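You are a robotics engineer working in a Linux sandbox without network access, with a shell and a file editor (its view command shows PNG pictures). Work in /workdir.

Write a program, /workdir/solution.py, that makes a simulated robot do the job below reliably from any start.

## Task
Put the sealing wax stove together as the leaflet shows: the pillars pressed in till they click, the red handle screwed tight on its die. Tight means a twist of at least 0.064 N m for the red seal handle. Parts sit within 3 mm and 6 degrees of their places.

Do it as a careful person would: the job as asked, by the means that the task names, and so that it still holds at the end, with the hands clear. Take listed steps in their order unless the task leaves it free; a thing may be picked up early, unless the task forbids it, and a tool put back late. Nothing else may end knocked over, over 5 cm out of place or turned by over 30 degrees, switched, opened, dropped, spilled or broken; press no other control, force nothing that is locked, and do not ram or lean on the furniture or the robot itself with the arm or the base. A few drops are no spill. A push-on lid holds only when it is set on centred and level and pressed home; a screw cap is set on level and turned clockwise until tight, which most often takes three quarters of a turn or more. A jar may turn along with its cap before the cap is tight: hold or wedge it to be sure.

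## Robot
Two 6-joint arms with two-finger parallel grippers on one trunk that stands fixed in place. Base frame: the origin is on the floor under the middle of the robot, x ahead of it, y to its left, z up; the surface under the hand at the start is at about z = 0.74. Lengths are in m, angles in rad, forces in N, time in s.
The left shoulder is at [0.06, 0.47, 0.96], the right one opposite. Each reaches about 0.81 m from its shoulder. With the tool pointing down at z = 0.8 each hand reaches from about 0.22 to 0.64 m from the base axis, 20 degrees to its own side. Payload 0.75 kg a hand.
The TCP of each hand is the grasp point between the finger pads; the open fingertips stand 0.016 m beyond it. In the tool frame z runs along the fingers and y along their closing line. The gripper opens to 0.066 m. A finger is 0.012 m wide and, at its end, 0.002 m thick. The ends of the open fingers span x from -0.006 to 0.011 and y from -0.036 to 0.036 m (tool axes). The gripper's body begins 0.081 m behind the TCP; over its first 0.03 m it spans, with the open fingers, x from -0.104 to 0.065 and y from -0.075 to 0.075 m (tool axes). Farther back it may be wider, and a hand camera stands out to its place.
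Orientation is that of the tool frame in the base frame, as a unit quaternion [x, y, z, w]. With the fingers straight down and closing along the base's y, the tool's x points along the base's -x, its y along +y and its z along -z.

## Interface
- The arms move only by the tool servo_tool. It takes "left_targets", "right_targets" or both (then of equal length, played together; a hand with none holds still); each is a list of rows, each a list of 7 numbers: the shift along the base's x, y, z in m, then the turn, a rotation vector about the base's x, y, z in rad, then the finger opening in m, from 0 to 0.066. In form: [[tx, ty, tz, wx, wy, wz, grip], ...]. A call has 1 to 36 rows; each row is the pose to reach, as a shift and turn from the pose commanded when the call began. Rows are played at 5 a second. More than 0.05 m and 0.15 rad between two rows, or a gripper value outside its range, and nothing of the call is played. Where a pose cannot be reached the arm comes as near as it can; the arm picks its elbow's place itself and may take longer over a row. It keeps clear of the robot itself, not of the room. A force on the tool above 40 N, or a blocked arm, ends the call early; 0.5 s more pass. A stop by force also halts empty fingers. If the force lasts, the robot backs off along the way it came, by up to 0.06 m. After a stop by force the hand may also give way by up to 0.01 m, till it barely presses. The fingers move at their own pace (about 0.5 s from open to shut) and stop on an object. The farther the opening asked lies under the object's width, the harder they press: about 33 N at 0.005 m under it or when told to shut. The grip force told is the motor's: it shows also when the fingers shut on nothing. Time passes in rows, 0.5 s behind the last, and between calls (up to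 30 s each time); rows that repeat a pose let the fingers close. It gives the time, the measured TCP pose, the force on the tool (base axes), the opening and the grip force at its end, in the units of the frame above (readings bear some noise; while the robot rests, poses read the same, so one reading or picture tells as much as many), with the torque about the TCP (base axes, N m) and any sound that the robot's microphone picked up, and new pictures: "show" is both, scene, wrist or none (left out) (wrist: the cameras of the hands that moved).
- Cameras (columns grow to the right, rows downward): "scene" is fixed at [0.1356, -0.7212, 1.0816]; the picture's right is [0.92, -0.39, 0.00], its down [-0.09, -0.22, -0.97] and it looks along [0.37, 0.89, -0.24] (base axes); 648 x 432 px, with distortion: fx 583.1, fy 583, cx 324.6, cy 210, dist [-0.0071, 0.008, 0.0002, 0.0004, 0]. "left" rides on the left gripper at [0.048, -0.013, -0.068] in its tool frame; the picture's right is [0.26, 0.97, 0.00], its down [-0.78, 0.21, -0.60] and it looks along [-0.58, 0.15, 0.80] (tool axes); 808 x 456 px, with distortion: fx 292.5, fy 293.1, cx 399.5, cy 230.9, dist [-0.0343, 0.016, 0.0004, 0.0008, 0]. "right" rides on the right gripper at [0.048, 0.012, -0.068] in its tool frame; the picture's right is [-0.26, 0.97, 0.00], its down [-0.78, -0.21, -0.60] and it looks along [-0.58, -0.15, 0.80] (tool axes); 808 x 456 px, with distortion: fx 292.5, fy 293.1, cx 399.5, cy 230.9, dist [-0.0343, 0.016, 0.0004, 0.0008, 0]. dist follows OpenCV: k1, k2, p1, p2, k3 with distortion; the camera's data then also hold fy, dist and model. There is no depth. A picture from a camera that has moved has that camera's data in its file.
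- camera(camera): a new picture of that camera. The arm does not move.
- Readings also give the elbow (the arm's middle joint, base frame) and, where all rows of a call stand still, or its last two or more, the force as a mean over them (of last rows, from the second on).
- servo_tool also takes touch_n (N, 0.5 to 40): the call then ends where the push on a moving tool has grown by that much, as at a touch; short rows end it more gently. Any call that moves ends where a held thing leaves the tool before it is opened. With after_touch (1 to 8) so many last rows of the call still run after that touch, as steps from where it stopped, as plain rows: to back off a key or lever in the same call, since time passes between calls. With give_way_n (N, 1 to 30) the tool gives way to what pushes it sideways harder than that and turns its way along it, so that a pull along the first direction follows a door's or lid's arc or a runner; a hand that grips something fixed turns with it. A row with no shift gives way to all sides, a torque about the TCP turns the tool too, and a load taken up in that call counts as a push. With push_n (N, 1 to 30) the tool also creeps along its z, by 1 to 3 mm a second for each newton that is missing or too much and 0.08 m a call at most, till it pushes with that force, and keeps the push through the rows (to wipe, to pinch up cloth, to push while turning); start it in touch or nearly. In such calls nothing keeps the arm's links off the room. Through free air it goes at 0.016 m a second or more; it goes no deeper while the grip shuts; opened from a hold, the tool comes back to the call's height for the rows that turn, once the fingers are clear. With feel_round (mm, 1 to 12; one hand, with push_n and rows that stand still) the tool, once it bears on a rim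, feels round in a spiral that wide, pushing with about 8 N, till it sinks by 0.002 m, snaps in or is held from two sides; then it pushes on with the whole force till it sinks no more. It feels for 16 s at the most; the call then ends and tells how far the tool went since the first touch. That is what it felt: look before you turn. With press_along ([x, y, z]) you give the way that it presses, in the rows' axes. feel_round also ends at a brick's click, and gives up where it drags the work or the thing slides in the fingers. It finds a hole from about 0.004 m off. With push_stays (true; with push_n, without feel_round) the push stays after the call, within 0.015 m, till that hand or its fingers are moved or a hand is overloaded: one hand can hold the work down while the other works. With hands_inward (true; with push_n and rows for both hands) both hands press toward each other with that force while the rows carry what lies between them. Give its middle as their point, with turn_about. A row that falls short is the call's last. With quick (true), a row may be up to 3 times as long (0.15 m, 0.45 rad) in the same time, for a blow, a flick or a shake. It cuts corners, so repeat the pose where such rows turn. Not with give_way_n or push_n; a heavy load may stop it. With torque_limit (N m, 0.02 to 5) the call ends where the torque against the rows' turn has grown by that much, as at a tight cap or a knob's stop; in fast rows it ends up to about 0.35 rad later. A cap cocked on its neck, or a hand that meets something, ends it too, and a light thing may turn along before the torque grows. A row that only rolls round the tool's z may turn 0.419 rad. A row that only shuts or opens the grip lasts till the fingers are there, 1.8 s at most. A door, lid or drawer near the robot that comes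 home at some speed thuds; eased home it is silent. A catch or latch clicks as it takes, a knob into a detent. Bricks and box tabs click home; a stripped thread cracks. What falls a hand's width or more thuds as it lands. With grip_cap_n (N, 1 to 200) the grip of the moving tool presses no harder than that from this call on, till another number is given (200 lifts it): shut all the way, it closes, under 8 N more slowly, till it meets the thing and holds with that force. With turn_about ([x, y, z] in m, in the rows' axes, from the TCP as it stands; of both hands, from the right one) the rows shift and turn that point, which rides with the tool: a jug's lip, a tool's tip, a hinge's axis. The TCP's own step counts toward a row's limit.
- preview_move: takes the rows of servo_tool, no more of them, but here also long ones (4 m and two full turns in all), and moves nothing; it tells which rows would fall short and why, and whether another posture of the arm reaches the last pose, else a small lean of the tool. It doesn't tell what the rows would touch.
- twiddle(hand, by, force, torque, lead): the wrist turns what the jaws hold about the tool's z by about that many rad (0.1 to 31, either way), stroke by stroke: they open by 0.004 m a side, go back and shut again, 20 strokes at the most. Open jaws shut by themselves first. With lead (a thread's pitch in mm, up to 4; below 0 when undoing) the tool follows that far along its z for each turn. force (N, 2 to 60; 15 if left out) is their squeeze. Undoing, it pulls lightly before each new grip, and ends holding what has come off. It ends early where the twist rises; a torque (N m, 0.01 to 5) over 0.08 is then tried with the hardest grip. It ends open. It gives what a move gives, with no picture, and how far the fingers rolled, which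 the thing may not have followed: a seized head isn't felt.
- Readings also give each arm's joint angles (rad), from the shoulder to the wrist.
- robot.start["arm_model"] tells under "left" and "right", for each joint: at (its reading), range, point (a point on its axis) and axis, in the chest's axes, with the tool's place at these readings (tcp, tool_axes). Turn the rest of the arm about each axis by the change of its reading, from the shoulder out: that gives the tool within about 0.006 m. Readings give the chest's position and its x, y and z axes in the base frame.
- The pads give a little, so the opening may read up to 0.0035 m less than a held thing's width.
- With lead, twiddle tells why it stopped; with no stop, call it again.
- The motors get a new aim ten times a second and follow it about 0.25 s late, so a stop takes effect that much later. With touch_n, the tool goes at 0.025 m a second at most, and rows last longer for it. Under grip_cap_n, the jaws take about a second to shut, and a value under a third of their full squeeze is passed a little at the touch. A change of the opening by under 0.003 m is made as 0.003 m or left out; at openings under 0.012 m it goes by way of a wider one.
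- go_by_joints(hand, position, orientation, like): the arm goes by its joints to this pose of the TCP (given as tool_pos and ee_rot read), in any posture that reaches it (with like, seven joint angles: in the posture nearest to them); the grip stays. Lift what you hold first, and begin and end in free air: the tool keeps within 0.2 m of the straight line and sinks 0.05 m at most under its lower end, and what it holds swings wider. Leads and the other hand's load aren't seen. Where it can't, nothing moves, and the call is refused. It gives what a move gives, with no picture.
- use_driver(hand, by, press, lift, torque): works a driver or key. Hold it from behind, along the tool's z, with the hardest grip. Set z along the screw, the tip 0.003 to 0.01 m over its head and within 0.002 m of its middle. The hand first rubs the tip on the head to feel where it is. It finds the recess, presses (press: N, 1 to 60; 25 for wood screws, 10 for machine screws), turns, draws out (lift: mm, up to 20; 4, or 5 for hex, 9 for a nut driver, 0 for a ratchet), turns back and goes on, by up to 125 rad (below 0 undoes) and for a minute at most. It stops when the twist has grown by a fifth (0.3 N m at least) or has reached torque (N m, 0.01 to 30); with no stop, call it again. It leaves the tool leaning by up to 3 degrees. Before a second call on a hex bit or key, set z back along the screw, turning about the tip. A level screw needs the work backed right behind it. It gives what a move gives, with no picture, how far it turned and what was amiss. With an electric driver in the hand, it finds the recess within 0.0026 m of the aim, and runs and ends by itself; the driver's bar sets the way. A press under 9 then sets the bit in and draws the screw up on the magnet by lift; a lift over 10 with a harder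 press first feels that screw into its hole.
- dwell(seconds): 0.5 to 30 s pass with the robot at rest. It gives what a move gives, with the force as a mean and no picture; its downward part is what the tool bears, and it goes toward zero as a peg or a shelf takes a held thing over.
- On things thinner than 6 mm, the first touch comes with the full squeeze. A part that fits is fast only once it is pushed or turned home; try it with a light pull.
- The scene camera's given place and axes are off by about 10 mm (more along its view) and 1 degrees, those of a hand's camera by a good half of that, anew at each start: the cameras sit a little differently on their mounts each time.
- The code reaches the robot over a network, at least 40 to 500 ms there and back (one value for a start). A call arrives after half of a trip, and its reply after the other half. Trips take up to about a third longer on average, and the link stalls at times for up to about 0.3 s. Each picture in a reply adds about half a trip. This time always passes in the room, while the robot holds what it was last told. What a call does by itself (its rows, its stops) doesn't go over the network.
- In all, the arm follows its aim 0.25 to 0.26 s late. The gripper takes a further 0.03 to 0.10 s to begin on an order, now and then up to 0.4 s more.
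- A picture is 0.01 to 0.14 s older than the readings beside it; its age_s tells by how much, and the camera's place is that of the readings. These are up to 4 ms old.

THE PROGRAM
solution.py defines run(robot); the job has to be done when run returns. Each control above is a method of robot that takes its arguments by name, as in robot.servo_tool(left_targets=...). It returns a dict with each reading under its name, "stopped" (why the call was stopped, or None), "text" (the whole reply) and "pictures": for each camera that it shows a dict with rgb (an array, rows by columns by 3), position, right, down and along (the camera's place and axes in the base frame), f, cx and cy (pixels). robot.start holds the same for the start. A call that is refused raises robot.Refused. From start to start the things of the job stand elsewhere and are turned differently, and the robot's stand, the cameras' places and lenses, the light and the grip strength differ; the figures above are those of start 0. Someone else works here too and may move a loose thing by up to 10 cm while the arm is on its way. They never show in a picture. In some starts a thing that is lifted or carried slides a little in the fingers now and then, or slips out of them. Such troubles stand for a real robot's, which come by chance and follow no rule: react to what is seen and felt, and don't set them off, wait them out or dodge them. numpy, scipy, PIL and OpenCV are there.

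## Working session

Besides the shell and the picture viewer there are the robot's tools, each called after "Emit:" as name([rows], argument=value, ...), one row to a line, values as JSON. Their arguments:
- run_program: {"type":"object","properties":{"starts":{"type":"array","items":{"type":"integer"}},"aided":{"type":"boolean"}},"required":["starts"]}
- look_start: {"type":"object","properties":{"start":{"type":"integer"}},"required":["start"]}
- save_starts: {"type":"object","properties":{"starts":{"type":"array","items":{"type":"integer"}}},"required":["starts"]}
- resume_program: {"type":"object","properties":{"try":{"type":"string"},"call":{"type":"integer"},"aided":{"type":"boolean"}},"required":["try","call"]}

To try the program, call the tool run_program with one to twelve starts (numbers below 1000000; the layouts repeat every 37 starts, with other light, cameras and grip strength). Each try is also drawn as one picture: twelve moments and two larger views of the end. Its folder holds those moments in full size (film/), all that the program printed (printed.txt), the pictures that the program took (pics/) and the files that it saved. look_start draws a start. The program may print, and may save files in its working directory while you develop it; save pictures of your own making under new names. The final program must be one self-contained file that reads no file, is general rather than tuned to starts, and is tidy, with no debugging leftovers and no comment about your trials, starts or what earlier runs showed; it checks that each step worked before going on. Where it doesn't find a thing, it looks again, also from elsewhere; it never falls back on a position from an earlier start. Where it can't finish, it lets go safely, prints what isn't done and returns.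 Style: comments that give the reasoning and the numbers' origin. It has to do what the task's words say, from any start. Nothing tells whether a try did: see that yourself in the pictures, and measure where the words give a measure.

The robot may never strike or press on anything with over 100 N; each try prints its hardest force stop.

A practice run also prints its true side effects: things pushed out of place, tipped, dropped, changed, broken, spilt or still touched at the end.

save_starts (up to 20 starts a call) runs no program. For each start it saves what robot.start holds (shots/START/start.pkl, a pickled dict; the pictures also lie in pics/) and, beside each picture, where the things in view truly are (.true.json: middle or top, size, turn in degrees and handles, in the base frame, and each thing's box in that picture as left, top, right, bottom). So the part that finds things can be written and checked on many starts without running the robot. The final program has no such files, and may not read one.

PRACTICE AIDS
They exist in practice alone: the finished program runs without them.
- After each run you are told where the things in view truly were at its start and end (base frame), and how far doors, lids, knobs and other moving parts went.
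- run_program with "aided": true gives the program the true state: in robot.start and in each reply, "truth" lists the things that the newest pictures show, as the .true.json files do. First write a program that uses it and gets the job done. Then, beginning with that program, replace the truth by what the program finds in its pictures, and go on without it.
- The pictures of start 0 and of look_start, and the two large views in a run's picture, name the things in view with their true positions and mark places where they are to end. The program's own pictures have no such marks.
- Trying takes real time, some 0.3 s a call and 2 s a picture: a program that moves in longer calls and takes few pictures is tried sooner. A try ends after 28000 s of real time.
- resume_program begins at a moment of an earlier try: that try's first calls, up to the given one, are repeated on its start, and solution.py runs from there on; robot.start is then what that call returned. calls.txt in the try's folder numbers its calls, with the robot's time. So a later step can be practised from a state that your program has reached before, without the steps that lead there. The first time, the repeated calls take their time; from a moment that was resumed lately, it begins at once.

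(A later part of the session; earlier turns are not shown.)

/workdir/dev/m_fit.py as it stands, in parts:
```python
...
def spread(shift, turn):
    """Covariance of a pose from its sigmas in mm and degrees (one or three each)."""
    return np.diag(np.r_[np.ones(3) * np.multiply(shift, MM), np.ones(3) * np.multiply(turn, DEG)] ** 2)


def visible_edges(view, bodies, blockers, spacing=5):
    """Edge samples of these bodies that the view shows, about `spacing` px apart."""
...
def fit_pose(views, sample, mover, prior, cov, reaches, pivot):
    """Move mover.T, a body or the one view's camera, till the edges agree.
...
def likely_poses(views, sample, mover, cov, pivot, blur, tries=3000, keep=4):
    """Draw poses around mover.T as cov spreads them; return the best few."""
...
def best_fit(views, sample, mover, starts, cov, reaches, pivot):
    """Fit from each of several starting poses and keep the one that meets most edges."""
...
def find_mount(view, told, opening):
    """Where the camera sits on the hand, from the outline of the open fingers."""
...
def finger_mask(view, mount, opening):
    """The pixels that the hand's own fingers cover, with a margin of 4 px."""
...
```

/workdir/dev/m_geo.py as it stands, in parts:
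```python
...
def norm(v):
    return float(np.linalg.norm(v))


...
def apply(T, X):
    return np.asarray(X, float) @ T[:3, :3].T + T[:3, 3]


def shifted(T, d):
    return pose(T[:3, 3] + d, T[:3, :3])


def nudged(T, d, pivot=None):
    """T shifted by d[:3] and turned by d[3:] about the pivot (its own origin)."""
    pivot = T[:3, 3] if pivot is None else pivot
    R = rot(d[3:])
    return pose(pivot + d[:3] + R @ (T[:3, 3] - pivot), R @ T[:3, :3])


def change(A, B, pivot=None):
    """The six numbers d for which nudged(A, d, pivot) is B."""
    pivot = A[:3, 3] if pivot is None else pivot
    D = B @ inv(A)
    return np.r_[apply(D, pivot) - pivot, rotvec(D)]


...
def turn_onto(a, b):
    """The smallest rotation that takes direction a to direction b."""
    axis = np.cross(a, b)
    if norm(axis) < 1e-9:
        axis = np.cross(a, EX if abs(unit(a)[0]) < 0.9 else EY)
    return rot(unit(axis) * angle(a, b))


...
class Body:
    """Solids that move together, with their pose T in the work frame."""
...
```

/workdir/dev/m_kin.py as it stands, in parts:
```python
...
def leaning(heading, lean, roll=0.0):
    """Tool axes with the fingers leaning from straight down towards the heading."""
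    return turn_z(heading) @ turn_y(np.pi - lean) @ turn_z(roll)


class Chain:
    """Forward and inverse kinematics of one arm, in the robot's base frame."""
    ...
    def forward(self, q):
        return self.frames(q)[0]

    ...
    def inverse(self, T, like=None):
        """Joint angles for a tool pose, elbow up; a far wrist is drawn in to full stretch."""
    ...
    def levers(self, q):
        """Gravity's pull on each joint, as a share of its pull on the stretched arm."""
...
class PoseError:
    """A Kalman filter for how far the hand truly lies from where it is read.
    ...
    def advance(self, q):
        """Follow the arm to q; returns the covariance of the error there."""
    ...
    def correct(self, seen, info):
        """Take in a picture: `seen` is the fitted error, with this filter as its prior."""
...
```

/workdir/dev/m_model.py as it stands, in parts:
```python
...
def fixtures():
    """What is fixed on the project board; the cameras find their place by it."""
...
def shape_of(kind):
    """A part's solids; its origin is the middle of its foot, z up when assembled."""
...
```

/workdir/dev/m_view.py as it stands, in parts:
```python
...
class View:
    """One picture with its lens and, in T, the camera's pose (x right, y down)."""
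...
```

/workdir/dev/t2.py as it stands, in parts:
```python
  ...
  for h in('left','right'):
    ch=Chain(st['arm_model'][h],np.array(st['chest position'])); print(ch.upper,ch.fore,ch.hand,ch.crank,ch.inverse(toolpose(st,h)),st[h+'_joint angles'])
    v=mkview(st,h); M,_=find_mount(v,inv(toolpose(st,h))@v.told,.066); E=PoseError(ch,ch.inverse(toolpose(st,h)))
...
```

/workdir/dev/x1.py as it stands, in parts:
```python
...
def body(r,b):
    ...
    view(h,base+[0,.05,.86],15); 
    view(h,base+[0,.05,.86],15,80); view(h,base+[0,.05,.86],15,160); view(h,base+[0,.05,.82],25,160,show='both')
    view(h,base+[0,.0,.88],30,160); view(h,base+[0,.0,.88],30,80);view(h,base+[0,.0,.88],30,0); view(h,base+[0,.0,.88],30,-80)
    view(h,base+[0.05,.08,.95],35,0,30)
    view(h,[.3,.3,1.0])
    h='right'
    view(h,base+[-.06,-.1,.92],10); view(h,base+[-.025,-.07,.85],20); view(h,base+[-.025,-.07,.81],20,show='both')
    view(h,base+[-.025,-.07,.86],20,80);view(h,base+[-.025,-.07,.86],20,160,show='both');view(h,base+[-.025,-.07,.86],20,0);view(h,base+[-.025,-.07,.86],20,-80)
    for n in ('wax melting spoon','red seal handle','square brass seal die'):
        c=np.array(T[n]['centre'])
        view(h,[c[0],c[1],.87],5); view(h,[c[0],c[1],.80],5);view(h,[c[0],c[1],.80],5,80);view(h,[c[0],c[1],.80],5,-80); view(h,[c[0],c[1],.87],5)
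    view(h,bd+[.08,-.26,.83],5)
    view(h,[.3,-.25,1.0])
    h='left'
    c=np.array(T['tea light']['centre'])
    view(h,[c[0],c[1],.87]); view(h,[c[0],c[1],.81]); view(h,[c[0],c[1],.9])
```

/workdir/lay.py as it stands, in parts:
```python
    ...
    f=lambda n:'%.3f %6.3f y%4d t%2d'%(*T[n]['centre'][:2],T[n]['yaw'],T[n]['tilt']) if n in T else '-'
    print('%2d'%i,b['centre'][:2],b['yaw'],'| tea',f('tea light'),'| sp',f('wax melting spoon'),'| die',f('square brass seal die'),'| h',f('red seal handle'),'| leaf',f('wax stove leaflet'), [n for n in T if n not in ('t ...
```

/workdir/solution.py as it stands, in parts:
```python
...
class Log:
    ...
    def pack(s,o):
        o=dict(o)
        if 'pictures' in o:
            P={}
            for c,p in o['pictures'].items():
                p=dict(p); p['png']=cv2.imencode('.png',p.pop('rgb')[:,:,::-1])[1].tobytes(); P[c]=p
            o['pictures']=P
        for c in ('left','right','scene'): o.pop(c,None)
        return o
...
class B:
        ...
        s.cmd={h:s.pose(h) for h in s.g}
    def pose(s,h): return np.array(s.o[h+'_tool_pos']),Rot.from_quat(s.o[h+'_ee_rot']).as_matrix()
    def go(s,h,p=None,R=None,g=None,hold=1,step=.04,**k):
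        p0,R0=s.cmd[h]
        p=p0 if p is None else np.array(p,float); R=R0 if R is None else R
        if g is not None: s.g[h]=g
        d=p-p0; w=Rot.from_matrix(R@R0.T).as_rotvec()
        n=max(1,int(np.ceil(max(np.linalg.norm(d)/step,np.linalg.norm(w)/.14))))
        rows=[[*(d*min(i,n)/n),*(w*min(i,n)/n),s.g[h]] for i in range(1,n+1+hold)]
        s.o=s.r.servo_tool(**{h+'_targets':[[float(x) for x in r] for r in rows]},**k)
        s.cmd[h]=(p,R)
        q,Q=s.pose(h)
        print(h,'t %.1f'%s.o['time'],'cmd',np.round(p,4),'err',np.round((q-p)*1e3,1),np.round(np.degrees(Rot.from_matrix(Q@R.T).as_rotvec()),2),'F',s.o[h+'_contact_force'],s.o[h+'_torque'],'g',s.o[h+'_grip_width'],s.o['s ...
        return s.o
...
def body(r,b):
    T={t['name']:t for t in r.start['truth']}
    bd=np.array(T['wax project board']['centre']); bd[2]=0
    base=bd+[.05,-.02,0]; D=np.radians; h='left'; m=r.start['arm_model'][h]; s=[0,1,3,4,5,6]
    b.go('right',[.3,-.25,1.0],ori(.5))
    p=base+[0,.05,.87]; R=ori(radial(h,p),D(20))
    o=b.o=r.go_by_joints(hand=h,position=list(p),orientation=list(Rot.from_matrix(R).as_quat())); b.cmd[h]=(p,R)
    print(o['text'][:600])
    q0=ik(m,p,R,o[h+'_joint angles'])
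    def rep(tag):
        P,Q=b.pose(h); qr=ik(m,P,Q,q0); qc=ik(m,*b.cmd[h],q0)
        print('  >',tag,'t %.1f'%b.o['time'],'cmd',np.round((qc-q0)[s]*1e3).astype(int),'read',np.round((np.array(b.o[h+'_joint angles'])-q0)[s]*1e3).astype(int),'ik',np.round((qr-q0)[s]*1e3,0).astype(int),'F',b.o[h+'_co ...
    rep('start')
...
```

View /workdir/v/a.png

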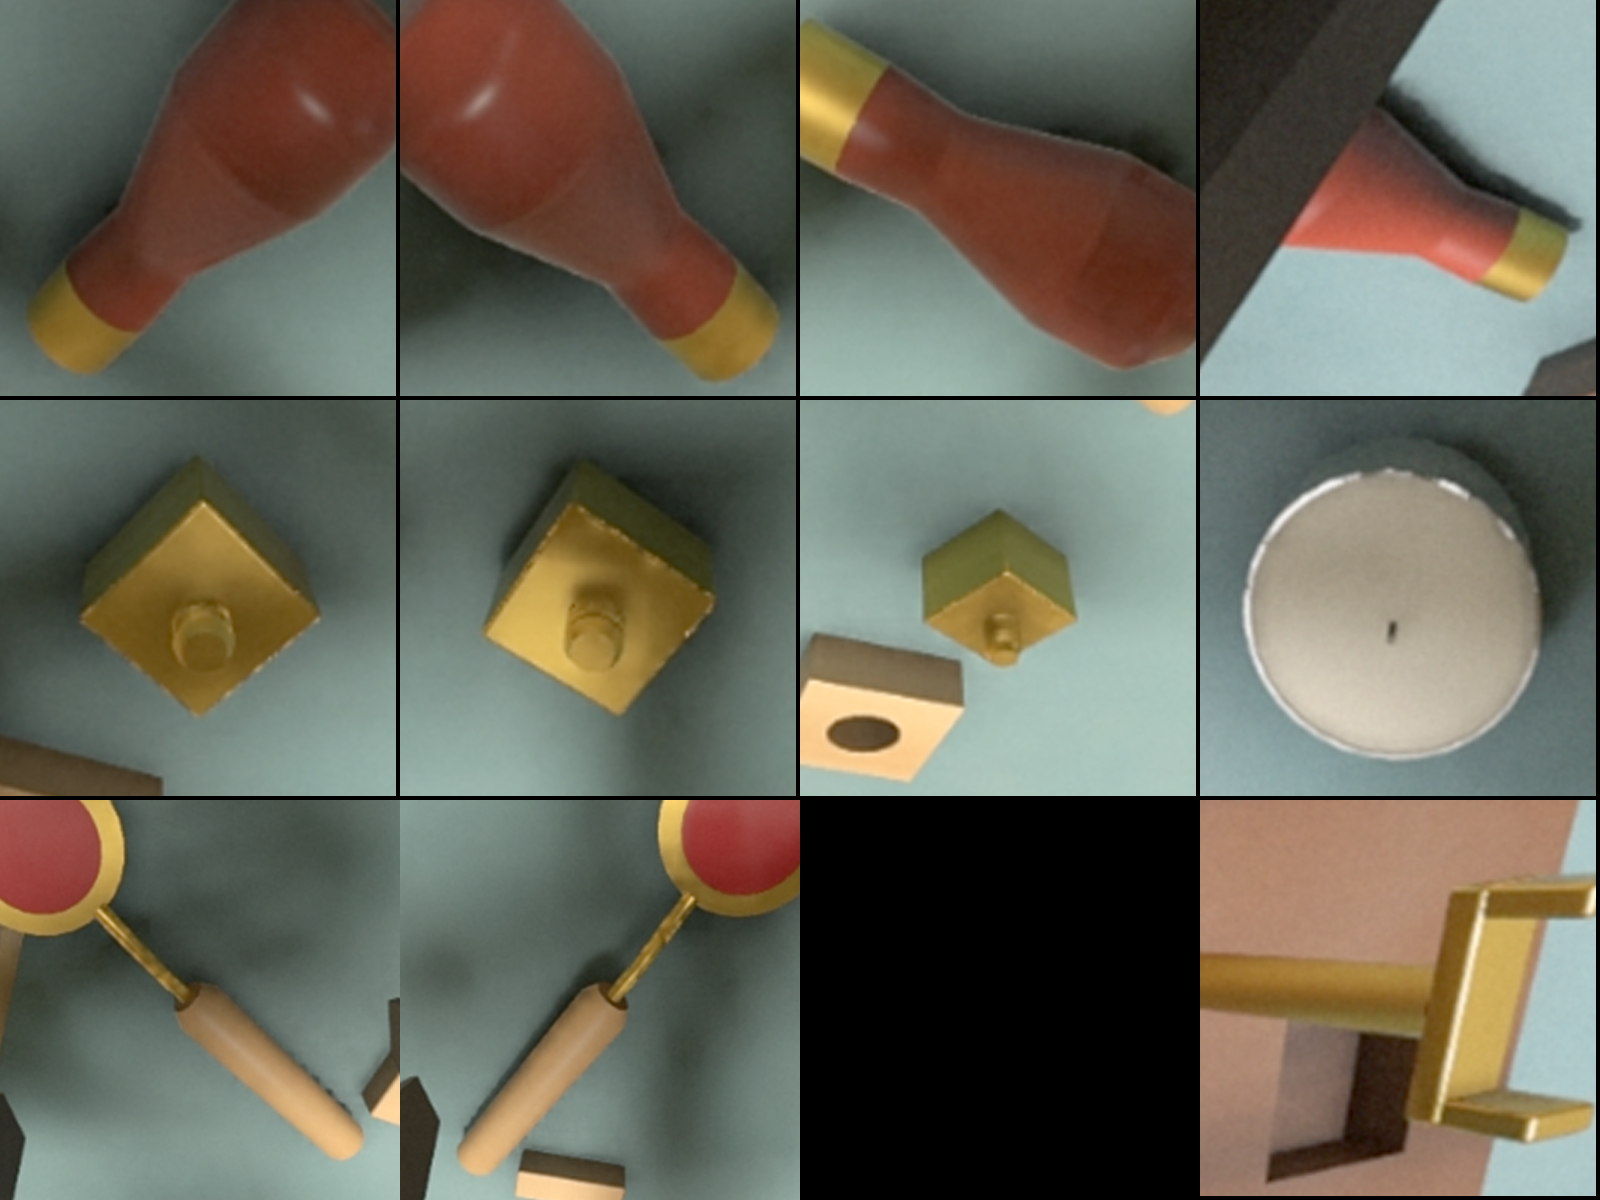

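View /workdir/v/b.png

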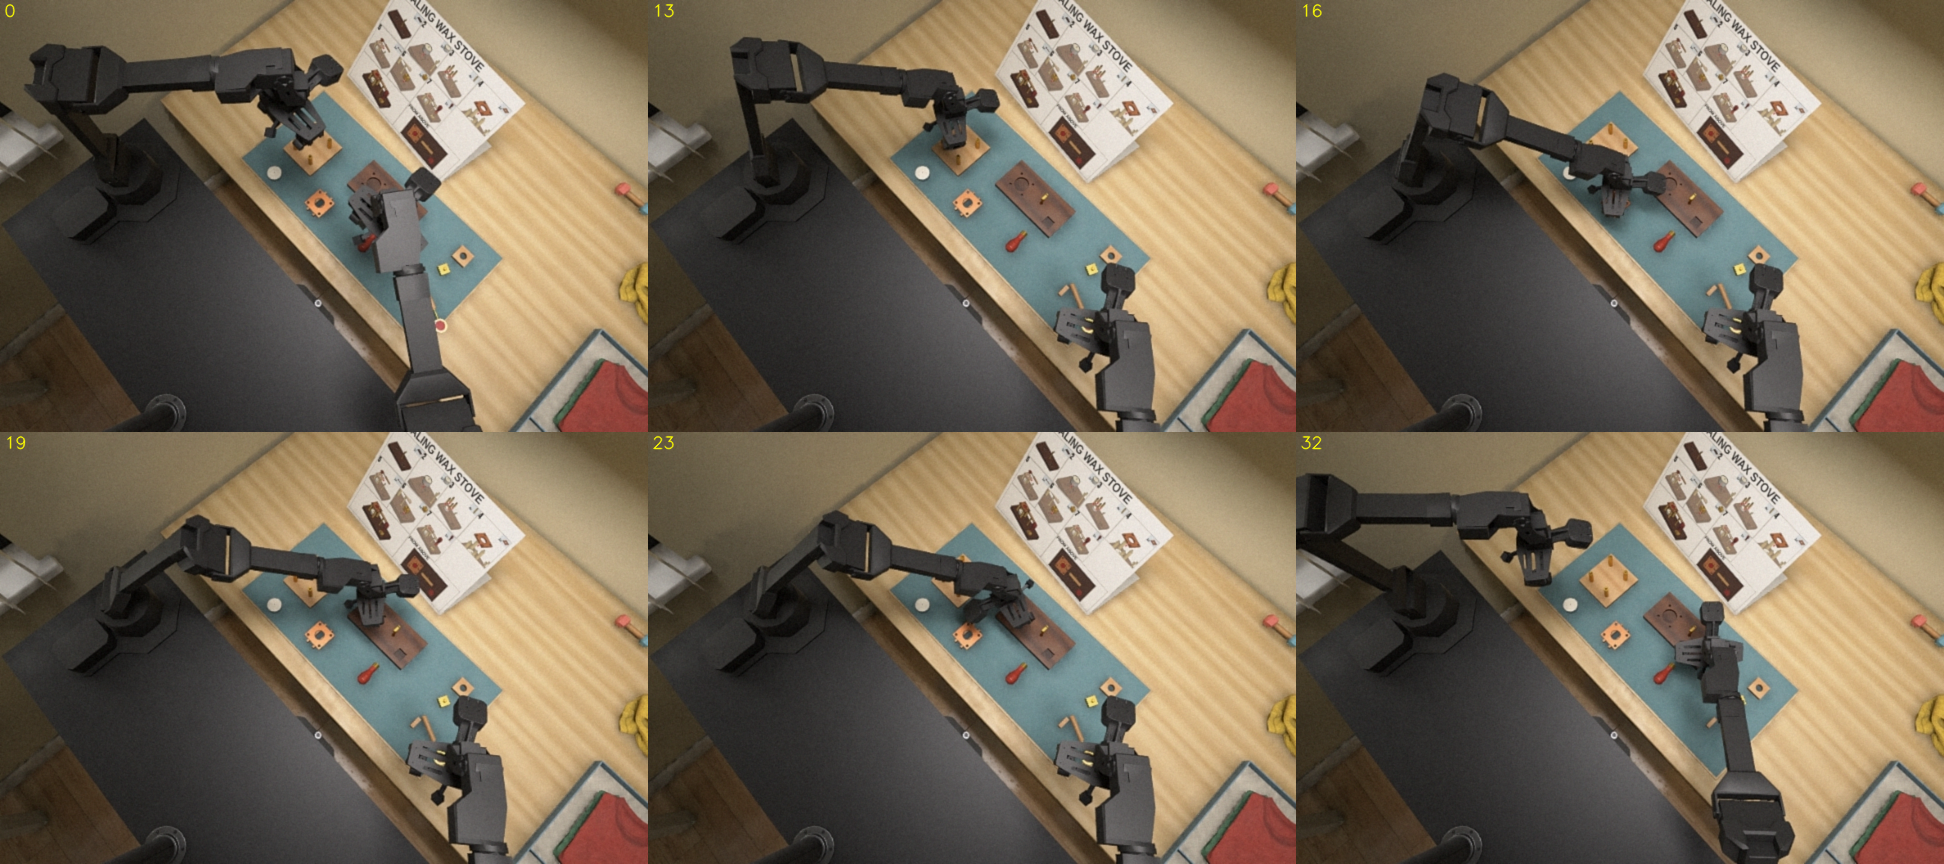

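```bash
cd /workdir/dev; cat > m_arm.py <<'E'
from m_kin import *
# ------------------------------------------------------------ moving one hand

OPEN = 0.066
ROWS_A_CALL = 36


class Play:
    """How far each joint rests from its command: sag, and friction either way.

    lag = sag * lever + bias - way * (friction + loaded * |lever|), where way is
    the sign of the joint's last movement.  The four figures per joint start from
    measured means (mrad) and are learnt from every free move.
    """

    MEAN = np.array([[0, 0, 1.5, 0], [27, 0, 4, 14], [9, 0, 3, 6],
                     [4, 0, 3, 0], [4, 0, 4, 0], [0, 0, 3, 0]]) * 1e-3
    SIGMA = np.array([[0, 1, 1, 0], [8, 4, 3, 5], [5, 3, 3, 3],
                      [4, 2, 2, 1], [4, 2, 2, 1], [0, 2, 2, 0]]) * 1e-3
    SCATTER = 3e-3

    def __init__(self, chain):
        self.chain, self.figures = chain, self.MEAN.copy()
        self.cov = np.array([np.diag(s ** 2) for s in self.SIGMA])

    def terms(self, q, way):
        lever = self.chain.levers(q)
        return np.c_[lever, np.ones(6), -way, -way * np.abs(lever)]

    def lag(self, q, way):
        return (self.terms(q, way) * self.figures).sum(1)

    def learn(self, q, way, lag):
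        for j, h in enumerate(self.terms(q, way)):
            miss = lag[j] - h @ self.figures[j]
            if abs(way[j]) == 1 and abs(miss) < 0.03:
                gain = self.cov[j] @ h / (h @ self.cov[j] @ h + self.SCATTER ** 2)
                self.figures[j] += gain * miss
                self.cov[j] += np.diag(self.SIGMA[j] ** 2) * 0.01 - np.outer(gain, h @ self.cov[j])


def between(A, B, shift, turn):
    """Poses from A (left out) to B in steps of at most this shift and turn."""
    d = change(A, B)
    n = max(1, int(np.ceil(max(norm(d[:3]) / shift, norm(d[3:]) / turn))))
    return [nudged(A, d * k / n) for k in range(1, n + 1)]


class Hand:
    """One arm with its gripper and camera.  T is where the tool truly is."""

    def __init__(self, robot, name):
        self.robot, self.name = robot, name
        start = robot.start
        self.chain = Chain(start["arm_model"][name], np.array(start["chest position"]))
        self.q, self.held, self.grip = None, None, OPEN
        self.take_in(start)
        self.error, self.play = PoseError(self.chain, self.q), Play(self.chain)
        self.command = self.read
        self.mount = None

    def take_in(self, reply):
        self.reply = reply
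        R = Rotation.from_quat(reply[self.name + "_ee_rot"]).as_matrix()
        self.read = pose(reply[self.name + "_tool_pos"], R)
        self.q = self.chain.inverse(self.read, self.q)
        self.opening = reply[self.name + "_grip_width"]
        self.force = np.array(reply.get(self.name + "_mean force") or reply[self.name + "_contact_force"])

    @property
    def T(self):
        return nudged(self.read, self.error.at(self.q))

    def joints_for(self, T, like):
        """The joint readings at which the tool truly lies at T."""
        q = self.chain.inverse(T, like)
        for _ in range(2):
            q = self.chain.inverse(nudged(T, -self.error.at(q)), q)
        return q

    def send(self, commands, grip=None, **options):
        """Play these commanded poses, in as many calls as it takes; tells what stopped them."""
        self.grip = self.grip if grip is None else float(np.clip(grip, 0, OPEN))
        poses = []
        for C in commands:
            poses += between(poses[-1] if poses else self.command, C, 0.048, 0.145)
        for k in range(0, len(poses), ROWS_A_CALL):
            batch = poses[k:k + ROWS_A_CALL]
            rows = [[*map(float, change(self.command, C)), self.grip] for C in batch]
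            self.take_in(self.robot.servo_tool(**{self.name + "_targets": rows}, **options))
            if self.reply["stopped"]:
                # A stop leaves the command on the rows' line, abreast of the tool.
                line = [C for A, B in zip([self.command] + batch, batch) for C in between(A, B, MM / 2, 0.005)]
                self.command = min(line, key=lambda C: norm(change(C, self.read) * (1, 1, 1, .1, .1, .1)))
                return self.reply["stopped"]
            self.command = batch[-1]
        return None

    def follow(self, path, hold=1, free=True, **options):
        """Take the tool along true poses, leading each joint by its sag and friction."""
        q, way, commands, start = self.q, np.zeros(6), [], self.q
        for T in path:
            ahead = self.joints_for(T, q)
            way = np.clip(way + (ahead - q) / 0.002, -1, 1)
            q = ahead
            commands.append(self.chain.forward(q - self.play.lag(q, way)))
        stopped = self.send(commands + commands[-1:] * hold, **options)
        if free and not stopped:
            moved = (np.abs(self.q - start) > 0.01) * way
            self.play.learn(self.q, moved, self.q - self.chain.inverse(self.command, self.q))
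        return stopped

    def move(self, *waypoints, step=0.03, **options):
        path = []
        for T in waypoints:
            path += between(path[-1] if path else self.T, T, step, 4 * step)
        return self.follow(path, **options)

    def swing(self, T):
        """Go by the joints through free air; this also fixes the command anew."""
        q = self.joints_for(T, np.zeros(6))
        C = self.chain.forward(q - self.play.lag(q, np.sign(q - self.q)))
        self.take_in(self.robot.go_by_joints(hand=self.name, position=C[:3, 3].tolist(),
                                             orientation=Rotation.from_matrix(C[:3, :3]).as_quat().tolist()))
        self.command = C

    def heading(self, p):
        return np.arctan2(*(p - self.chain.shoulder)[1::-1])

    def calibrate(self, picture):
        view = View(picture)
        self.mount, share = find_mount(view, inv(self.read) @ view.told, self.opening)
        return share

    def look(self, landmarks, blockers=()):
        """Take a picture, and correct the hand's pose by the landmarks in it."""
        reply = self.robot.camera(camera=self.name)
        if self.name + "_tool_pos" in reply:
            self.take_in(reply)
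        view = View(reply["pictures"][self.name])
        view.hidden = finger_mask(view, self.mount, self.opening)
        cov, T = self.error.advance(self.q), self.T
        view.T, pivot = T @ self.mount, T[:3, 3]

        def sample(v):
            return visible_edges(v, landmarks, blockers)

        if np.sqrt(np.diag(cov)[3:]).max() > 0.8 * DEG:
            starts = likely_poses([view], sample, view, cov, pivot, 3)
            fit = best_fit([view], sample, view, starts, cov, (12, 6, 3, 2), pivot)
        else:
            fit = fit_pose([view], sample, view, view.T, cov, (8, 4, 2), pivot)
        view.fit = fit
        if fit.share > 0.4:
            self.error.correct(change(self.read, view.T @ inv(self.mount)), fit.info)
        else:
            view.T = T @ self.mount
        return view
E
cat > x_base.py <<'E'
from m_arm import *
import pickle, time
U6=np.repeat([MM,DEG],3)
np.set_printoptions(precision=2,suppress=True,linewidth=190)
class Log:
    def __init__(s, robot):
        s.r=robot; s.rec=[]; s.Refused=robot.Refused; s.start=robot.start
        s.rec.append(('start',{},s.pack(robot.start),{}))
        s.truth={}; s.note(robot.start)
    def note(s,o):
        s.last=o
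        if o.get('truth'):
            s.things=o['truth']
            for t in o['truth']: s.truth[t['name']]=t
    def pack(s,o):
        o=dict(o)
        if 'pictures' in o:
            P={}
            for c,p in o['pictures'].items():
                p=dict(p); p['png']=cv2.imencode('.png',p.pop('rgb')[:,:,::-1])[1].tobytes(); P[c]=p
            o['pictures']=P
        for c in ('left','right','scene'): o.pop(c,None)
        return o
    def tag(s,**k): s.rec[-1][3].update(k)
    def __getattr__(s,n):
        f=getattr(s.r,n)
        def g(**k):
            o=f(**k); s.rec.append((n,k,s.pack(o),{})); s.note(o); return o
        return g
    def save(s): pickle.dump(s.rec,open('log.pkl','wb'))
class X:
    def __init__(s,robot):
        s.r=Log(robot); r=s.r
        s.O=pose(np.array(r.truth['wax project board']['centre'])*[1,1,0]+[.05,-.02,.747])
        s.fix=fixtures()
        s.pillars=[Body('pillar',shape_of('pillar'),pose(np.array([x,y,3])*MM)) for x,y in RACK_SLOTS]
        s.hob=Body('hob',shape_of('hob'),pose(np.array([*HOB_RAILS,12])*MM))
        for b in s.fix+s.pillars+[s.hob]: b.T=s.O@b.T
        s.marks=s.fix+s.pillars+[s.hob]
        s.L,s.R=Hand(r,'left'),Hand(r,'right')
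        for h in (s.L,s.R):
            print('mount',h.calibrate(r.start['pictures'][h.name]),h.mount[:3,3]/MM)
    def W(s,*p): return apply(s.O,np.array(p,float)*MM)
    def at(s,h,p,lean,roll=0,dh=0,heading=None):
        p=np.array(p,float); R=leaning(h.heading(p)+dh*DEG if heading is None else heading*DEG,lean*DEG,roll*DEG)
        return pose(p-R[:,0]*PAD_X,R)
    def look(s,h,blockers=()):
        T=h.T; v=h.look(s.marks,blockers); s.r.tag(cam=v.T,tool=h.T,hand=h.name,mount=h.mount)
        print('%3d look'%(len(s.r.rec)-1),h.name,'%d %.2f'%(v.fit.count,v.fit.share),'innov',change(T,h.T)/U6,'err',h.error.at(h.q)/U6); return v
    def rep(s,h,T,tag=''):
        s.r.tag(cmd=h.command,tool=h.T,hand=h.name,want=T)
        print('%3d'%(len(s.r.rec)-1),tag,'t%.1f'%h.reply['time'],'off',change(T,h.T)/U6,'lag',np.round((h.q-h.chain.inverse(h.command,h.q))*1e3).astype(int),'F',h.force,'g',h.opening,(h.reply['stopped'] or '')[:150])
    def go(s,h,*T,tag='',**k):
        st=h.move(*T,**k); s.rep(h,T[-1],tag); return st
    def swing(s,h,T): h.swing(T); s.rep(h,T,'swing')
def run(robot):
    x=X(robot)
    try: body(x)
    finally: x.r.save()
E
cat > build.py <<'E'
import sys,re
seen=[]
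def add(m):
    if m in seen: return ''
    seen.append(m); out=''; body=[]
    for l in open('/workdir/dev/'+m+'.py').read().split('\n'):
        g=re.match(r'from ([mx]_\w+) import \*',l)
        if g: out+=add(g.group(1))
        else: body.append(l)
    return out+('\n\n' if out else '')+'\n'.join(body).strip('\n')+'\n'
open('/workdir/solution.py','w').write(add(sys.argv[1]))
print(seen)
E
cat > x_3.py <<'E'
from x_base import *
def body(x):
    L,R,r=x.L,x.R,x.r
    x.swing(R,x.at(R,[.33,-.22,.95],10)); x.look(R)
    x.swing(L,x.at(L,[.42,.2,.95],10)); x.look(L)
    print(r.last.keys(), r.last['text'][:300])
    # the left hand seen by the right camera
    x.go(L,x.at(L,[.40,.12,.86],10)); x.look(L)
    x.go(R,x.at(R,[.40,-.12,.88],40,heading=80)); x.look(R)
    for roll,g in ((0,.066),(50,.066),(50,.012),(-40,.012),(-40,.066),(140,.066)):
        x.go(L,x.at(L,[.40,.12,.86],10,roll),grip=g,hold=2); x.look(L); x.look(R); r.tag(other=L.T,open=L.opening)
    x.go(L,x.at(L,[.40,.2,.9],10))
    # side views of the loose parts
    for n,hd in (('red seal handle',100),('red seal handle',60),('square brass seal die',40),('wax melting spoon',20),('wax melting spoon',-10)):
        c=np.array(r.truth[n]['centre']); d=np.array([np.cos(hd*DEG),np.sin(hd*DEG),0])
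        x.go(R,x.at(R,c*[1,1,0]-.04*d+[0,0,.87],25,heading=hd),x.at(R,c*[1,1,0]-.04*d+[0,0,.815],25,heading=hd)); x.look(R)
        x.go(R,x.at(R,c*[1,1,0]-.04*d+[0,0,.88],25,heading=hd))
    x.go(R,x.at(R,[.33,-.22,.95],10))
    # first pillar
    P=x.pillars[0]; c=P.T[:3,3]+[0,0,.040]; G=x.at(L,c,20)
    x.go(L,shifted(G,[0,0,.06]),grip=.03); x.look(L)
    x.go(L,shifted(G,[0,0,.025])); x.look(L)
    x.go(L,G,step=.008); x.go(L,G); x.look(L)
    L.send([L.command]*3,grip=0); x.rep(L,G,'shut'); x.marks.remove(P); x.look(L,[P])
    inhand=inv(L.T)@P.T
    def fitp(v):
        P.T=L.T@inhand
        f=fit_pose([v],lambda v:visible_edges(v,[P],[]),P,P.T,spread(1.5,3),(8,4,2),L.T[:3,3])
        print('   part',f.count,'%.2f'%f.share,'moved',change(L.T@inhand,P.T)/U6,'foot',apply(inv(x.O),P.T[:3,3])/MM,'axis',P.T[:3,2]/DEG,[(t['centre'],t['tilt']) for t in r.things if t['name']=='brass pillar' and norm(t['centre']-L.T[:3,3])<.03])
        r.tag(part=P.T); return inv(L.T)@P.T
    x.go(L,shifted(G,[0,0,.02]),step=.005); x.go(L,shifted(G,[0,0,.08])); P.T=L.T@inhand; inhand=fitp(x.look(L,[P]))
    hole=x.W(21,29,18)
    def over(dz,dxy=(0,0)):
        T=x.at(L,hole,20); Rr=turn_onto(T[:3,:3]@inhand[:3,2],EZ)@T[:3,:3]
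        return pose(hole+[*dxy,dz]-Rr@inhand[:3,3],Rr)
    x.go(L,over(.07),over(.02)); P.T=L.T@inhand; inhand=fitp(x.look(L,[P]))
    x.go(R,x.at(R,x.W(-10,-70,70),35,heading=65)); x.look(R); r.tag(other=L.T,part=P.T)
    for i in range(3): x.go(L,over(.004))
    P.T=L.T@inhand; inhand=fitp(x.look(L,[P])); x.look(R); r.tag(other=L.T,part=P.T)
    x.go(L,over(-.004),step=.002,free=False); P.T=L.T@inhand; inhand=fitp(x.look(L,[P]))
    L.send([L.command]*3,push_n=20,feel_round=4,press_along=[0,0,-1]); x.rep(L,over(0),'feel'); print(L.reply['text'])
    P.T=L.T@inhand; inhand=fitp(x.look(L,[P])); x.look(R); r.tag(other=L.T,part=P.T)
    L.send([L.command]*3); x.rep(L,over(0),'rest')
    L.send([L.command]*3,grip=.025); x.rep(L,over(0),'open'); x.look(L); print(r.things)
E
python build.py x_3
```

```text
['x_3', 'x_base', 'm_arm', 'm_kin', 'm_fit', 'm_model', 'm_view', 'm_geo']
```

Emit:
run_program(starts=[2], aided=true)

```text
start 2: the program ran to its end; ended at 165 s after 76 calls; force stops 0; side effects: none; picture: runs/006_start2/film.png
truly, at the start (base frame, m): tea light middle [0.334, 0.283, 0.757], turned -111.0 degrees; copper hob plate middle [0.365, 0.14, 0.761], turned -90.0 degrees; wax melting spoon middle [0.387, -0.244, 0.754], turned 64.0 degrees; square brass seal die middle [0.474, -0.199, 0.76], turned -25.0 degrees; brass pillar middle [0.425, 0.24, 0.78], turned 90.0 degrees; brass pillar middle [0.425, 0.3, 0.78], turned 90.0 degrees; brass pillar middle [0.495, 0.24, 0.78], turned 90.0 degrees; brass pillar middle [0.495, 0.3, 0.78], turned 90.0 degrees; red seal handle middle [0.387, -0.019, 0.759], turned 67.0 degrees; wax project board middle [0.455, 0.05, 0.75], turned -90.0 degrees; walnut stove base middle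 [0.505, 0.03, 0.784], turned -90.0 degrees
truly, at the end (base frame, m): tea light middle [0.334, 0.283, 0.757], turned -111.0 degrees; copper hob plate middle [0.365, 0.14, 0.761], turned -90.0 degrees; wax melting spoon middle [0.387, -0.244, 0.754], turned 64.0 degrees; brass pillar middle [0.425, 0.3, 0.78], turned 90.0 degrees; brass pillar middle [0.537, 0.055, 0.771], turned 178.0 degrees; brass pillar middle [0.495, 0.3, 0.78], turned 90.0 degrees; red seal handle middle [0.387, -0.017, 0.759], turned 73.0 degrees; walnut stove base middle [0.505, 0.03, 0.784], turned -90.0 degrees; wax project board middle [0.455, 0.05, 0.75], turned -90.0 degrees; wax stove leaflet middle [0.765, 0.159, 0.873], turned -97.0 degrees
7, 0.513, -0.777]
right_elbow: [0.2521, -0.3071, 1.1339]
left joints allow a turn about the tool's z of: [2.269, 0.0]
the left tool went since the first touch: [0.0046, 0.0031, -0.0158]
chest position: [-0.0001, -0.0001, 0.96]
chest axes: [[1.0, 0.0, 0.0001], [0.0, 1.0, 0.0], [-0.0001, 0.0, 1.0]]
 72 look left 389 0.76 innov [-0.05  0.09 -0.01 -0.05  0.06  0.05] err [ 0.66  3.41 -0.87  0.6   1.1  -0.76]
   part 103 0.14 moved [ 0.37  0.57  0.69  1.1  -1.02  0.03] foot [35.1  33.96 -6.08] axis [ -0.48 -11.7   56.09] [([0.537, 0.056, 0.777], 75)]
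 73 look right 746 0.19 innov [-0.    0.   -0.02 -0.    0.    0.  ] err [ 0.21 -2.43 -2.52 -0.64 -0.09  1.29]
 74 rest t161.9 off [  5.56  -4.05 -27.35  11.45   3.64 -39.46] lag [  22  160 -198  -82   92  785] F [-5.92  5.93 10.02] g 0.0103 
 75 open t164.2 off [  5.96  -4.26 -24.46  11.4    3.52 -39.38] lag [  22  156 -201  -82   96  785] F [ 3.67 -3.79  1.34] g 0.0255 
 76 look left 511 0.76 innov [ 0.08 -0.04 -0.05  0.02  0.03 -0.09] err [ 0.73  3.37 -0.93  0.62  1.12 -0.85]
[{'name': 'tea light', 'centre': [0.334, 0.283, 0.757], 'size': [0.038, 0.038, 0.021], 'yaw': -111.0, 'tilt': 0, 'foot_top_z': [0.747, 0.768]}, {'name': 'copper hob plate', 'centre': [0.365, 0.14, 0.761], 'size': [0.056, 0.056, 0.005], 'yaw': -90.0, 'tilt': 0, 'foot_top_z': [0.759, 0.764]}, {'name': 'wax melting spoon', 'centre': [0.387, -0.244, 0.754], 'size': [0.122, 0.032, 0.022], 'yaw': 64.0, 'tilt': 6, 'foot_top_z': [0.736, 0.772]}, {'name': 'square brass seal die', 'centre': [0.474, -0.199, 0.76], 'size': [0.024, 0.024, 0.027], 'yaw': -25.0, 'tilt': 0, 'foot_top_z': [0.747, 0.774]}, {'name': 'brass pillar', 'centre': [0.425, 0.24, 0.78], 'size': [0.012, 0.012, 0.06], 'yaw': 90.0, 'tilt': 0, 'foot_top_z': [0.75, 0.81]}, {'name': 'brass pillar', 'centre': [0.537, 0.055, 0.771], 'size': [0.012, 0.012, 0.06], 'yaw': 178.0, 'tilt': 90, 'foot_top_z': [0.763, 0.779]}, {'name': 'red seal handle', 'centre': [0.387, -0.017, 0.759], 'size': [0.028, 0.028, 0.068], 'yaw': 73.0, 'tilt': 82, 'foot_top_z': [0.737, 0.782]}, {'name': 'walnut stove base', 'centre': [0.505, 0.03, 0.784], 'size': [0.2, 0.1, 0.073], 'yaw': -90.0, 'tilt': 0, 'foot_top_z': [0.747, 0.82]}, {'name': 'wax project board', 'centre': [0.455, 0.05, 0.75], 'size': [0.68, 0.32, 0.021], 'yaw': -90.0, 'tilt': 0, 'foot_top_z': [0.74, 0.761]},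 {'name': 'wax stove leaflet', 'centre': [0.765, 0.159, 0.873], 'size': [0.42, 0.193, 0.265], 'yaw': -97.0, 'tilt': 0, 'foot_top_z': [0.74, 1.005]}]
```

```bash
cd /workdir; cat runs/006_start2/printed.txt | cut -c1-260 | head -130
```

```text
mount 0.9431423429360387 [ 41.07  -3.9  -59.01]
mount 0.9289926691169422 [ 49.05  12.31 -71.56]
  1 swing t2.9 off [ 0.32  0.86 -0.15 -0.09 -0.02  0.06] lag [ 3 26 -4  1  6  5] F [7.9 7.9 1.2] g 0.0661 
  2 look right 429 0.74 innov [-0.83 -1.94 -0.94 -0.78  0.43  1.31] err [-0.83 -1.94 -0.94 -0.78  0.43  1.31]
  3 swing t5.3 off [-1.05 -0.96 -0.35  0.11  0.16  0.1 ] lag [-5  6 -2  4  8 -8] F [ 0.8 -0.7  4.8] g 0.0661 
  4 look left 755 0.73 innov [ 0.13  2.42 -1.85  0.14  0.82 -1.28] err [ 0.13  2.42 -1.85  0.14  0.82 -1.28]
dict_keys(['stopped', 'text', 'taken', 'truth', 'pictures']) taken
  5  t8.3 off [-0.37 -1.72 -1.    0.05  0.05 -0.04] lag [-2 10 10 -3  6  0] F [-7.6  8.   2.3] g 0.0661 
  6 look left 706 0.70 innov [ 0.4  -0.45  1.43 -0.01  0.09  0.22] err [ 0.72  2.7  -0.52  0.31  0.83 -0.93]
  7  t11.2 off [-0.82 -2.44 -1.28 -0.23 -0.1   0.09] lag [-1  1 23 -4 -6 -4] F [-8.  -5.1  2.5] g 0.0661 
  8 look right 823 0.70 innov [ 2.04 -1.13 -0.19  0.17 -0.2  -0.2 ] err [ 0.36 -0.9  -1.   -0.06 -0.38  1.27]
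  9  t13.4 off [-0.56 -1.06 -1.09  0.04  0.15  0.18] lag [-4 39 -5 -1  7 -8] F [  9.72 -10.18  -3.19] g 0.0661 
 10 look left 713 0.70 innov [-0.17  0.    0.02  0.04  0.02 -0.  ] err [ 0.56  2.7  -0.52  0.35  0.85 -0.93]
 11 look right 826 0.69 innov [ 0.34  0.15  0.2   0.06 -0.02 -0.01] err [ 0.71 -0.76 -0.8   0.   -0.4   1.26]
 12  t17.2 off [-0.42 -0.06 -0.67 -0.25 -0.06 -0.03] lag [ 1 33  4  0 -3 -1] F [ 8.62 -8.64 -4.4 ] g 0.0661 
 13 look left 696 0.79 innov [0.34 0.25 0.23 0.08 0.13 0.16] err [ 1.04  2.82 -0.55  0.51  0.86 -0.82]
 14 look right 829 0.70 innov [ 0.32  0.18  0.26  0.05 -0.04 -0.01] err [ 1.03 -0.57 -0.53  0.05 -0.45  1.25]
 15  t19.5 off [-0.39  0.68 -0.33 -0.    0.23  0.12] lag [ 2 19 13 -6 -2  2] F [-1.97  1.68 -2.69] g 0.0122 
 16 look left 445 0.75 innov [ 0.13  0.11  0.11  0.02 -0.06 -0.04] err [ 1.16  2.92 -0.43  0.52  0.81 -0.86]
 17 look right 829 0.71 innov [ 0.25  0.16  0.14  0.03 -0.03 -0.01] err [ 1.28 -0.41 -0.39  0.08 -0.47  1.24]
 18  t24.5 off [-0.18  1.15  0.86  0.12  0.05 -0.16] lag [ 0  7 13 -3  0  6] F [-7.21  7.39 -0.39] g 0.0122 
 19 look left 607 0.70 innov [-0.65 -0.71 -0.1   0.1  -0.01  0.05] err [ 0.13  2.2  -0.79  0.38  0.69 -0.9 ]
 20 look right 831 0.70 innov [ 0.24  0.18  0.1   0.03 -0.03 -0.02] err [ 1.52 -0.23 -0.29  0.12 -0.5   1.23]
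 21  t27.8 off [-0.23 -0.96  0.65 -0.26 -0.03  0.2 ] lag [-2  8  8  1  0 -4] F [-3.56  3.19  1.61] g 0.0661 
 22 look left 579 0.72 innov [ 0.06  0.05  0.08  0.    0.   -0.01] err [ 0.19  2.24 -0.72  0.38  0.69 -0.92]
 23 look right 830 0.70 innov [ 0.17  0.13  0.01  0.02 -0.01 -0.01] err [ 1.69 -0.1  -0.28  0.13 -0.51  1.21]
 24  t33.9 off [  2.09  -1.52   1.61   5.27  -5.89 -45.44] lag [    5    38    -8   -10     8 -5466] F [  8.5 -11.2  -4.9] g 0.0661 
 25 look left 508 0.79 innov [ 0.23 -0.71  0.5  -0.01 -0.15  0.05] err [ 1.15  1.31 -0.13  0.62  0.5  -0.84]
 26 look right 829 0.70 innov [ 0.12  0.09 -0.08  0.01  0.   -0.01] err [ 1.81 -0.01 -0.36  0.14 -0.5   1.2 ]
 27  t42.0 off [  2.27   0.6   -0.47   6.6   -5.29 -45.12] lag [ -1  31  -1   7  -6 794] F [10.3 -9.  -1. ] g 0.0661 
 28  t44.2 off [-1.01 -0.43 -0.84 -0.08 -0.06 -0.21] lag [ 0  1  8 -5 -2  3] F [0.9 2.1 3.6] g 0.0661 
 29 look right 880 0.72 innov [-0.15 -1.21 -1.34 -0.19 -0.13  0.06] err [ 0.38 -2.81 -2.48 -0.28  0.08  1.52]
 30  t46.3 off [ 1.46  0.72 -0.69 -0.17 -0.18 -0.15] lag [ 2 38 16 -5 -5  3] F [ 0.   0.1 -6.8] g 0.0661 
 31  t48.9 off [-0.69  0.39 -0.38  0.22 -0.22 -0.24] lag [ 2  0 12 -9 -9 11] F [1.  2.6 4. ] g 0.0661 
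 32 look right 705 0.68 innov [ 0.39 -0.29  0.16  0.11 -0.17  0.06] err [ 0.87 -3.4  -3.02 -0.99 -0.02  1.18]
 33  t51.0 off [ 0.79  1.18  1.19  0.22 -0.09  0.24] lag [ 0 35 15  5 -5 -9] F [ 1.3  0.2 -7.2] g 0.0661 
 34  t53.7 off [ 2.19  0.75  1.03  0.23 -0.14  0.26] lag [ -2   2   1  10   0 -17] F [1.5 1.9 5.3] g 0.0661 
 35 look right 215 0.83 innov [-0.04 -0.18  0.68 -0.01 -0.08 -0.12] err [ 0.11 -2.33 -1.7  -0.79  0.28  1.09]
 36  t55.7 off [ 0.61 -1.15  2.98 -0.11 -0.07  0.16] lag [-4 24 14  0  4 -7] F [ 1.   0.4 -7.8] g 0.0661 
 37  t57.9 off [ 1.82 -2.07  2.87  0.08 -0.26 -0.29] lag [ -8 -10   6   8   2 -13] F [1.5 0.9 4.2] g 0.0661 
 38 look right 225 0.77 innov [-0.31  0.08 -0.25 -0.05  0.05  0.23] err [ 1.13 -3.86 -0.98 -1.47  0.06  0.87]
 39  t60.1 off [ 0.14 -2.    0.69  0.   -0.   -0.15] lag [-6 15 18  3 -1 -6] F [ 0.3 -0.5 -7.9] g 0.0661 
 40  t62.5 off [ 1.19 -0.67 -3.79  0.27 -0.11 -0.5 ] lag [ -5   8   7 -12 -13  20] F [1.9 1.9 4.5] g 0.0661 
 41 look right 295 0.72 innov [ 0.32 -0.19 -0.22 -0.17 -0.2  -0.16] err [ 1.34 -3.22 -0.82 -1.56  0.14  0.71]
 42  t64.5 off [ 0.04 -1.58 -1.22 -0.06 -0.1  -0.54] lag [-2 23 20 -6 -4 13] F [ 0.6 -0.1 -8.6] g 0.0661 
 43  t67.3 off [ 0.28  1.59 -0.83 -0.13  0.09 -0.31] lag [ 5  6 14 -4 -1 11] F [-7.2 -5.8 -2.6] g 0.0661 
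 44  t70.9 off [  1.6    0.83   1.11  14.2   -7.68 -42.58] lag [ -3   6  14  12  -4 784] F [-8.9  4.7  1.7] g 0.03 
 45 look left 512 0.81 innov [0.15 0.76 0.28 0.08 0.02 0.05] err [ 0.81  2.55 -1.12  0.52  0.88 -0.79]
 46  t74.6 off [  0.95   1.25  -0.07  14.11  -7.17 -43.04] lag [  0   9  -2   9   2 799] F [-2.4  1.5  3. ] g 0.03 
 47 look left 417 0.70 innov [-0.23  0.35  0.09  0.    0.05  0.15] err [ 0.78  2.75 -0.89  0.51  0.91 -0.64]
 48  t82.0 off [  1.49   1.75   0.3   14.13  -7.31 -42.45] lag [  1   8   0  18  -2 783] F [0.6 0.7 3.3] g 0.03 
 49  t85.2 off [  2.88   1.37   1.89  14.22  -7.45 -42.41] lag [  0  17   7  22  -3 780] F [-4.   2.4 -0.9] g 0.03 
 50 look left 461 0.54 innov [-0.29 -0.32 -0.01  0.07 -0.25 -0.1 ] err [ 0.66  2.41 -0.83  0.61  0.63 -0.73]
 51 shut t87.3 off [ -5.03 -12.59   4.37  13.52  -7.65 -43.2 ] lag [-28  11   7   4   3 776] F [-7.21  0.29  3.18] g 0.0106 
 52 look left 183 0.91 innov [-0.16  0.07 -0.13 -0.02  0.08  0.11] err [ 0.57  2.54 -0.97  0.59  0.7  -0.63]
 54  t98.5 off [  1.6    0.27   0.38  14.01  -7.42 -42.65] lag [ -2  35  11  11  -5 791] F [ 1.7 -1.4 -6.6] g 0.0103 
 55  t101.7 off [  1.68   0.78  -0.69  13.91  -7.35 -42.43] lag [  1  36  13   8  -9 791] F [ 0.3 -0.4 -8.1] g 0.0103 
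 56 look left 254 0.78 innov [ 0.1   0.28  0.38 -0.06  0.05  0.17] err [ 0.44  2.52 -0.92  0.46  0.82 -0.58]
   part 101 0.10 moved [-1.72 -1.71 -0.36 -1.21  1.71  0.18] foot [ -4.97 222.19  78.18] axis [ 1.73  0.87 57.26] [([0.5, 0.248, 0.857], 13)]
 57  t105.9 off [ -0.95   0.5    1.07  16.78   1.42 -42.41] lag [ -2  -1  24   5 -12 790] F [-5.2  5.2  1.7] g 0.0103 
 58 look left 323 0.77 innov [-1.1   0.59 -1.7   0.11  0.13  0.05] err [ 0.86  3.66 -1.98  0.93  1.13 -0.7 ]
   part 103 0.10 moved [-0.54 -0.09 -0.3  -0.36 -0.01  0.35] foot [31.37 41.3  42.63] axis [ -4.39 -15.34  55.03] [([0.532, 0.059, 0.818], 27)]
 59  t109.4 off [ 1.19 -0.51  1.87 -0.01 -0.18  0.15] lag [ 0  4 15 -5  1  0] F [-10.9  -9.6   4.7] g 0.0661 
 60 look right 750 0.72 innov [ 0.13 -0.26  1.15  0.03 -0.04  0.  ] err [ 0.22 -2.44 -2.49 -0.64 -0.09  1.29]
 61  t113.0 off [  3.02   3.53  -2.89  17.25   2.16 -43.71] lag [  4   9  18   6  -5 827] F [-17.2  19.4   1.6] g 0.0103 
 62  t116.2 off [  6.5    7.4    0.81  17.49   2.17 -43.58] lag [ 14  45  15   8  -3 834] F [ 15.5 -14.   -6.9] g 0.0103 
 63  t119.4 off [  1.22   3.43  -5.46  17.34   2.51 -44.04] lag [  5  21  18   4  -6 830] F [ 1.3 -1.1 -1.3] g 0.0103 
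 64 look left 350 0.73 innov [ 0.26 -0.06  0.69 -0.07 -0.14  0.09] err [ 1.13  3.59 -1.17  0.84  0.99 -0.61]
   part 107 0.10 moved [ 1.01 -0.66 -0.04 -0.25 -1.72 -0.4 ] foot [36.51 43.72 22.97] axis [ -5.93 -16.    54.69] [([0.536, 0.061, 0.799], 28)]
 65 look right 753 0.05 innov [-0.    0.   -0.02 -0.    0.    0.  ] err [ 0.22 -2.43 -2.5  -0.64 -0.09  1.29]
 69  t145.8 off [ -2.08  -1.06  -5.17  17.4    1.46 -47.28] lag [ -8  31  12  12  -5 871] F [-3.1  3.3 -2.9] g 0.0103 
 70 look left 342 0.71 innov [-0.27  0.07  0.2  -0.02  0.08  0.06] err [ 0.88  3.63 -0.92  0.81  1.06 -0.58]
   part 105 0.12 moved [ 0.38 -1.43 -0.61 -1.17  0.15 -0.52] foot [33.19 38.11 14.  ] axis [ -5.34 -14.62  55.14] [([0.533, 0.058, 0.791], 34)]
 71 feel t159.6 off [  5.91  -3.74 -27.62  10.15   4.17 -39.63] lag [  22  160 -198  -82   92  788] F [-6.41  6.3   9.47] g 0.0103 
time: 159.6
left_tool_pos: [0.5351, 0.0404, 0.7836]
left_ee_rot: [0.664, 0.734, 0.095, 0.106]
left_contact_force: [-6.1, 6.6, 10.1]
left_mean force: [-6.41, 6.3, 9.47]
left_torque: [-0.05, -0.23, -0.05]
left_grip_width: 0.0103
left_finger_force: 33.1
left_joint angles: [0.798, 1.21, 0.0, 0.478, -0.213, 1.257, -0.627]
left_elbow: [0.2709, 0.254, 1.01]
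left hand out of reach, approached as far as the arm can: row 3 (row 3: joint 2 at its end (1 is at the shoulder); short by 0.0 m and 0.0 rad)
right_tool_pos: [0.4973, -0.0362, 0.8166]
right_ee_rot: [-0.502, 0.811, 0.163, 0.255]
right_contact_force: [-0.2, 1.0, -1.9]
right_mean force: [0.96, -1.32, -0.75]
right_torque: [-0.03, -0.1, 0.01]
right_grip_width: 0.0661
right_finger_force: 0.0
right_joint angles: [0.705, 0.77, 0.0, 1.34, 0.497, 0.513, -0.777]
right_elbow: [0.2521, -0.3071, 1.1339]
left joints allow a turn about the tool's z of: [2.269, 0.0]
the left tool went since the first touch: [0.0046, 0.0031, -0.0158]
chest position: [-0.0001, -0.0001, 0.96]
chest axes: [[1.0, 0.0, 0.0001], [0.0, 1.0, 0.0], [-0.0001, 0.0, 1.0]]
 72 look left 389 0.76 innov [-0.05  0.09 -0.01 -0.05  0.06  0.05] err [ 0.66  3.41 -0.87  0.6   1.1  -0.76]
   part 103 0.14 moved [ 0.37  0.57  0.69  1.1  -1.02  0.03] foot [35.1  33.96 -6.08] axis [ -0.48 -11.7   56.09] [([0.537, 0.056, 0.777], 75)]
 73 look right 746 0.19 innov [-0.    0.   -0.02 -0.    0.    0.  ] err [ 0.21 -2.43 -2.52 -0.64 -0.09  1.29]
 74 rest t161.9 off [  5.56  -4.05 -27.35  11.45   3.64 -39.46] lag [  22  160 -198  -82   92  785] F [-5.92  5.93 10.02] g 0.0103 
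 75 open t164.2 off [  5.96  -4.26 -24.46  11.4    3.52 -39.38] lag [  22  156 -201  -82   96  785] F [ 3.67 -3.79  1.34] g 0.0255 
 76 look left 511 0.76 innov [ 0.08 -0.04 -0.05  0.02  0.03 -0.09] err [ 0.73  3.37 -0.93  0.62  1.12 -0.85]
[{'name': 'tea light', 'centre': [0.334, 0.283, 0.757], 'size': [0.038, 0.038, 0.021], 'yaw': -111.0, 'tilt': 0, 'foot_top_z': [0.747, 0.768]}, {'name': 'copper hob plate', 'centre': [0.365, 0.14, 0.761], 'size': [0.056, 0.056, 0.005], 'yaw': -90.0, 'tilt': 0,
```

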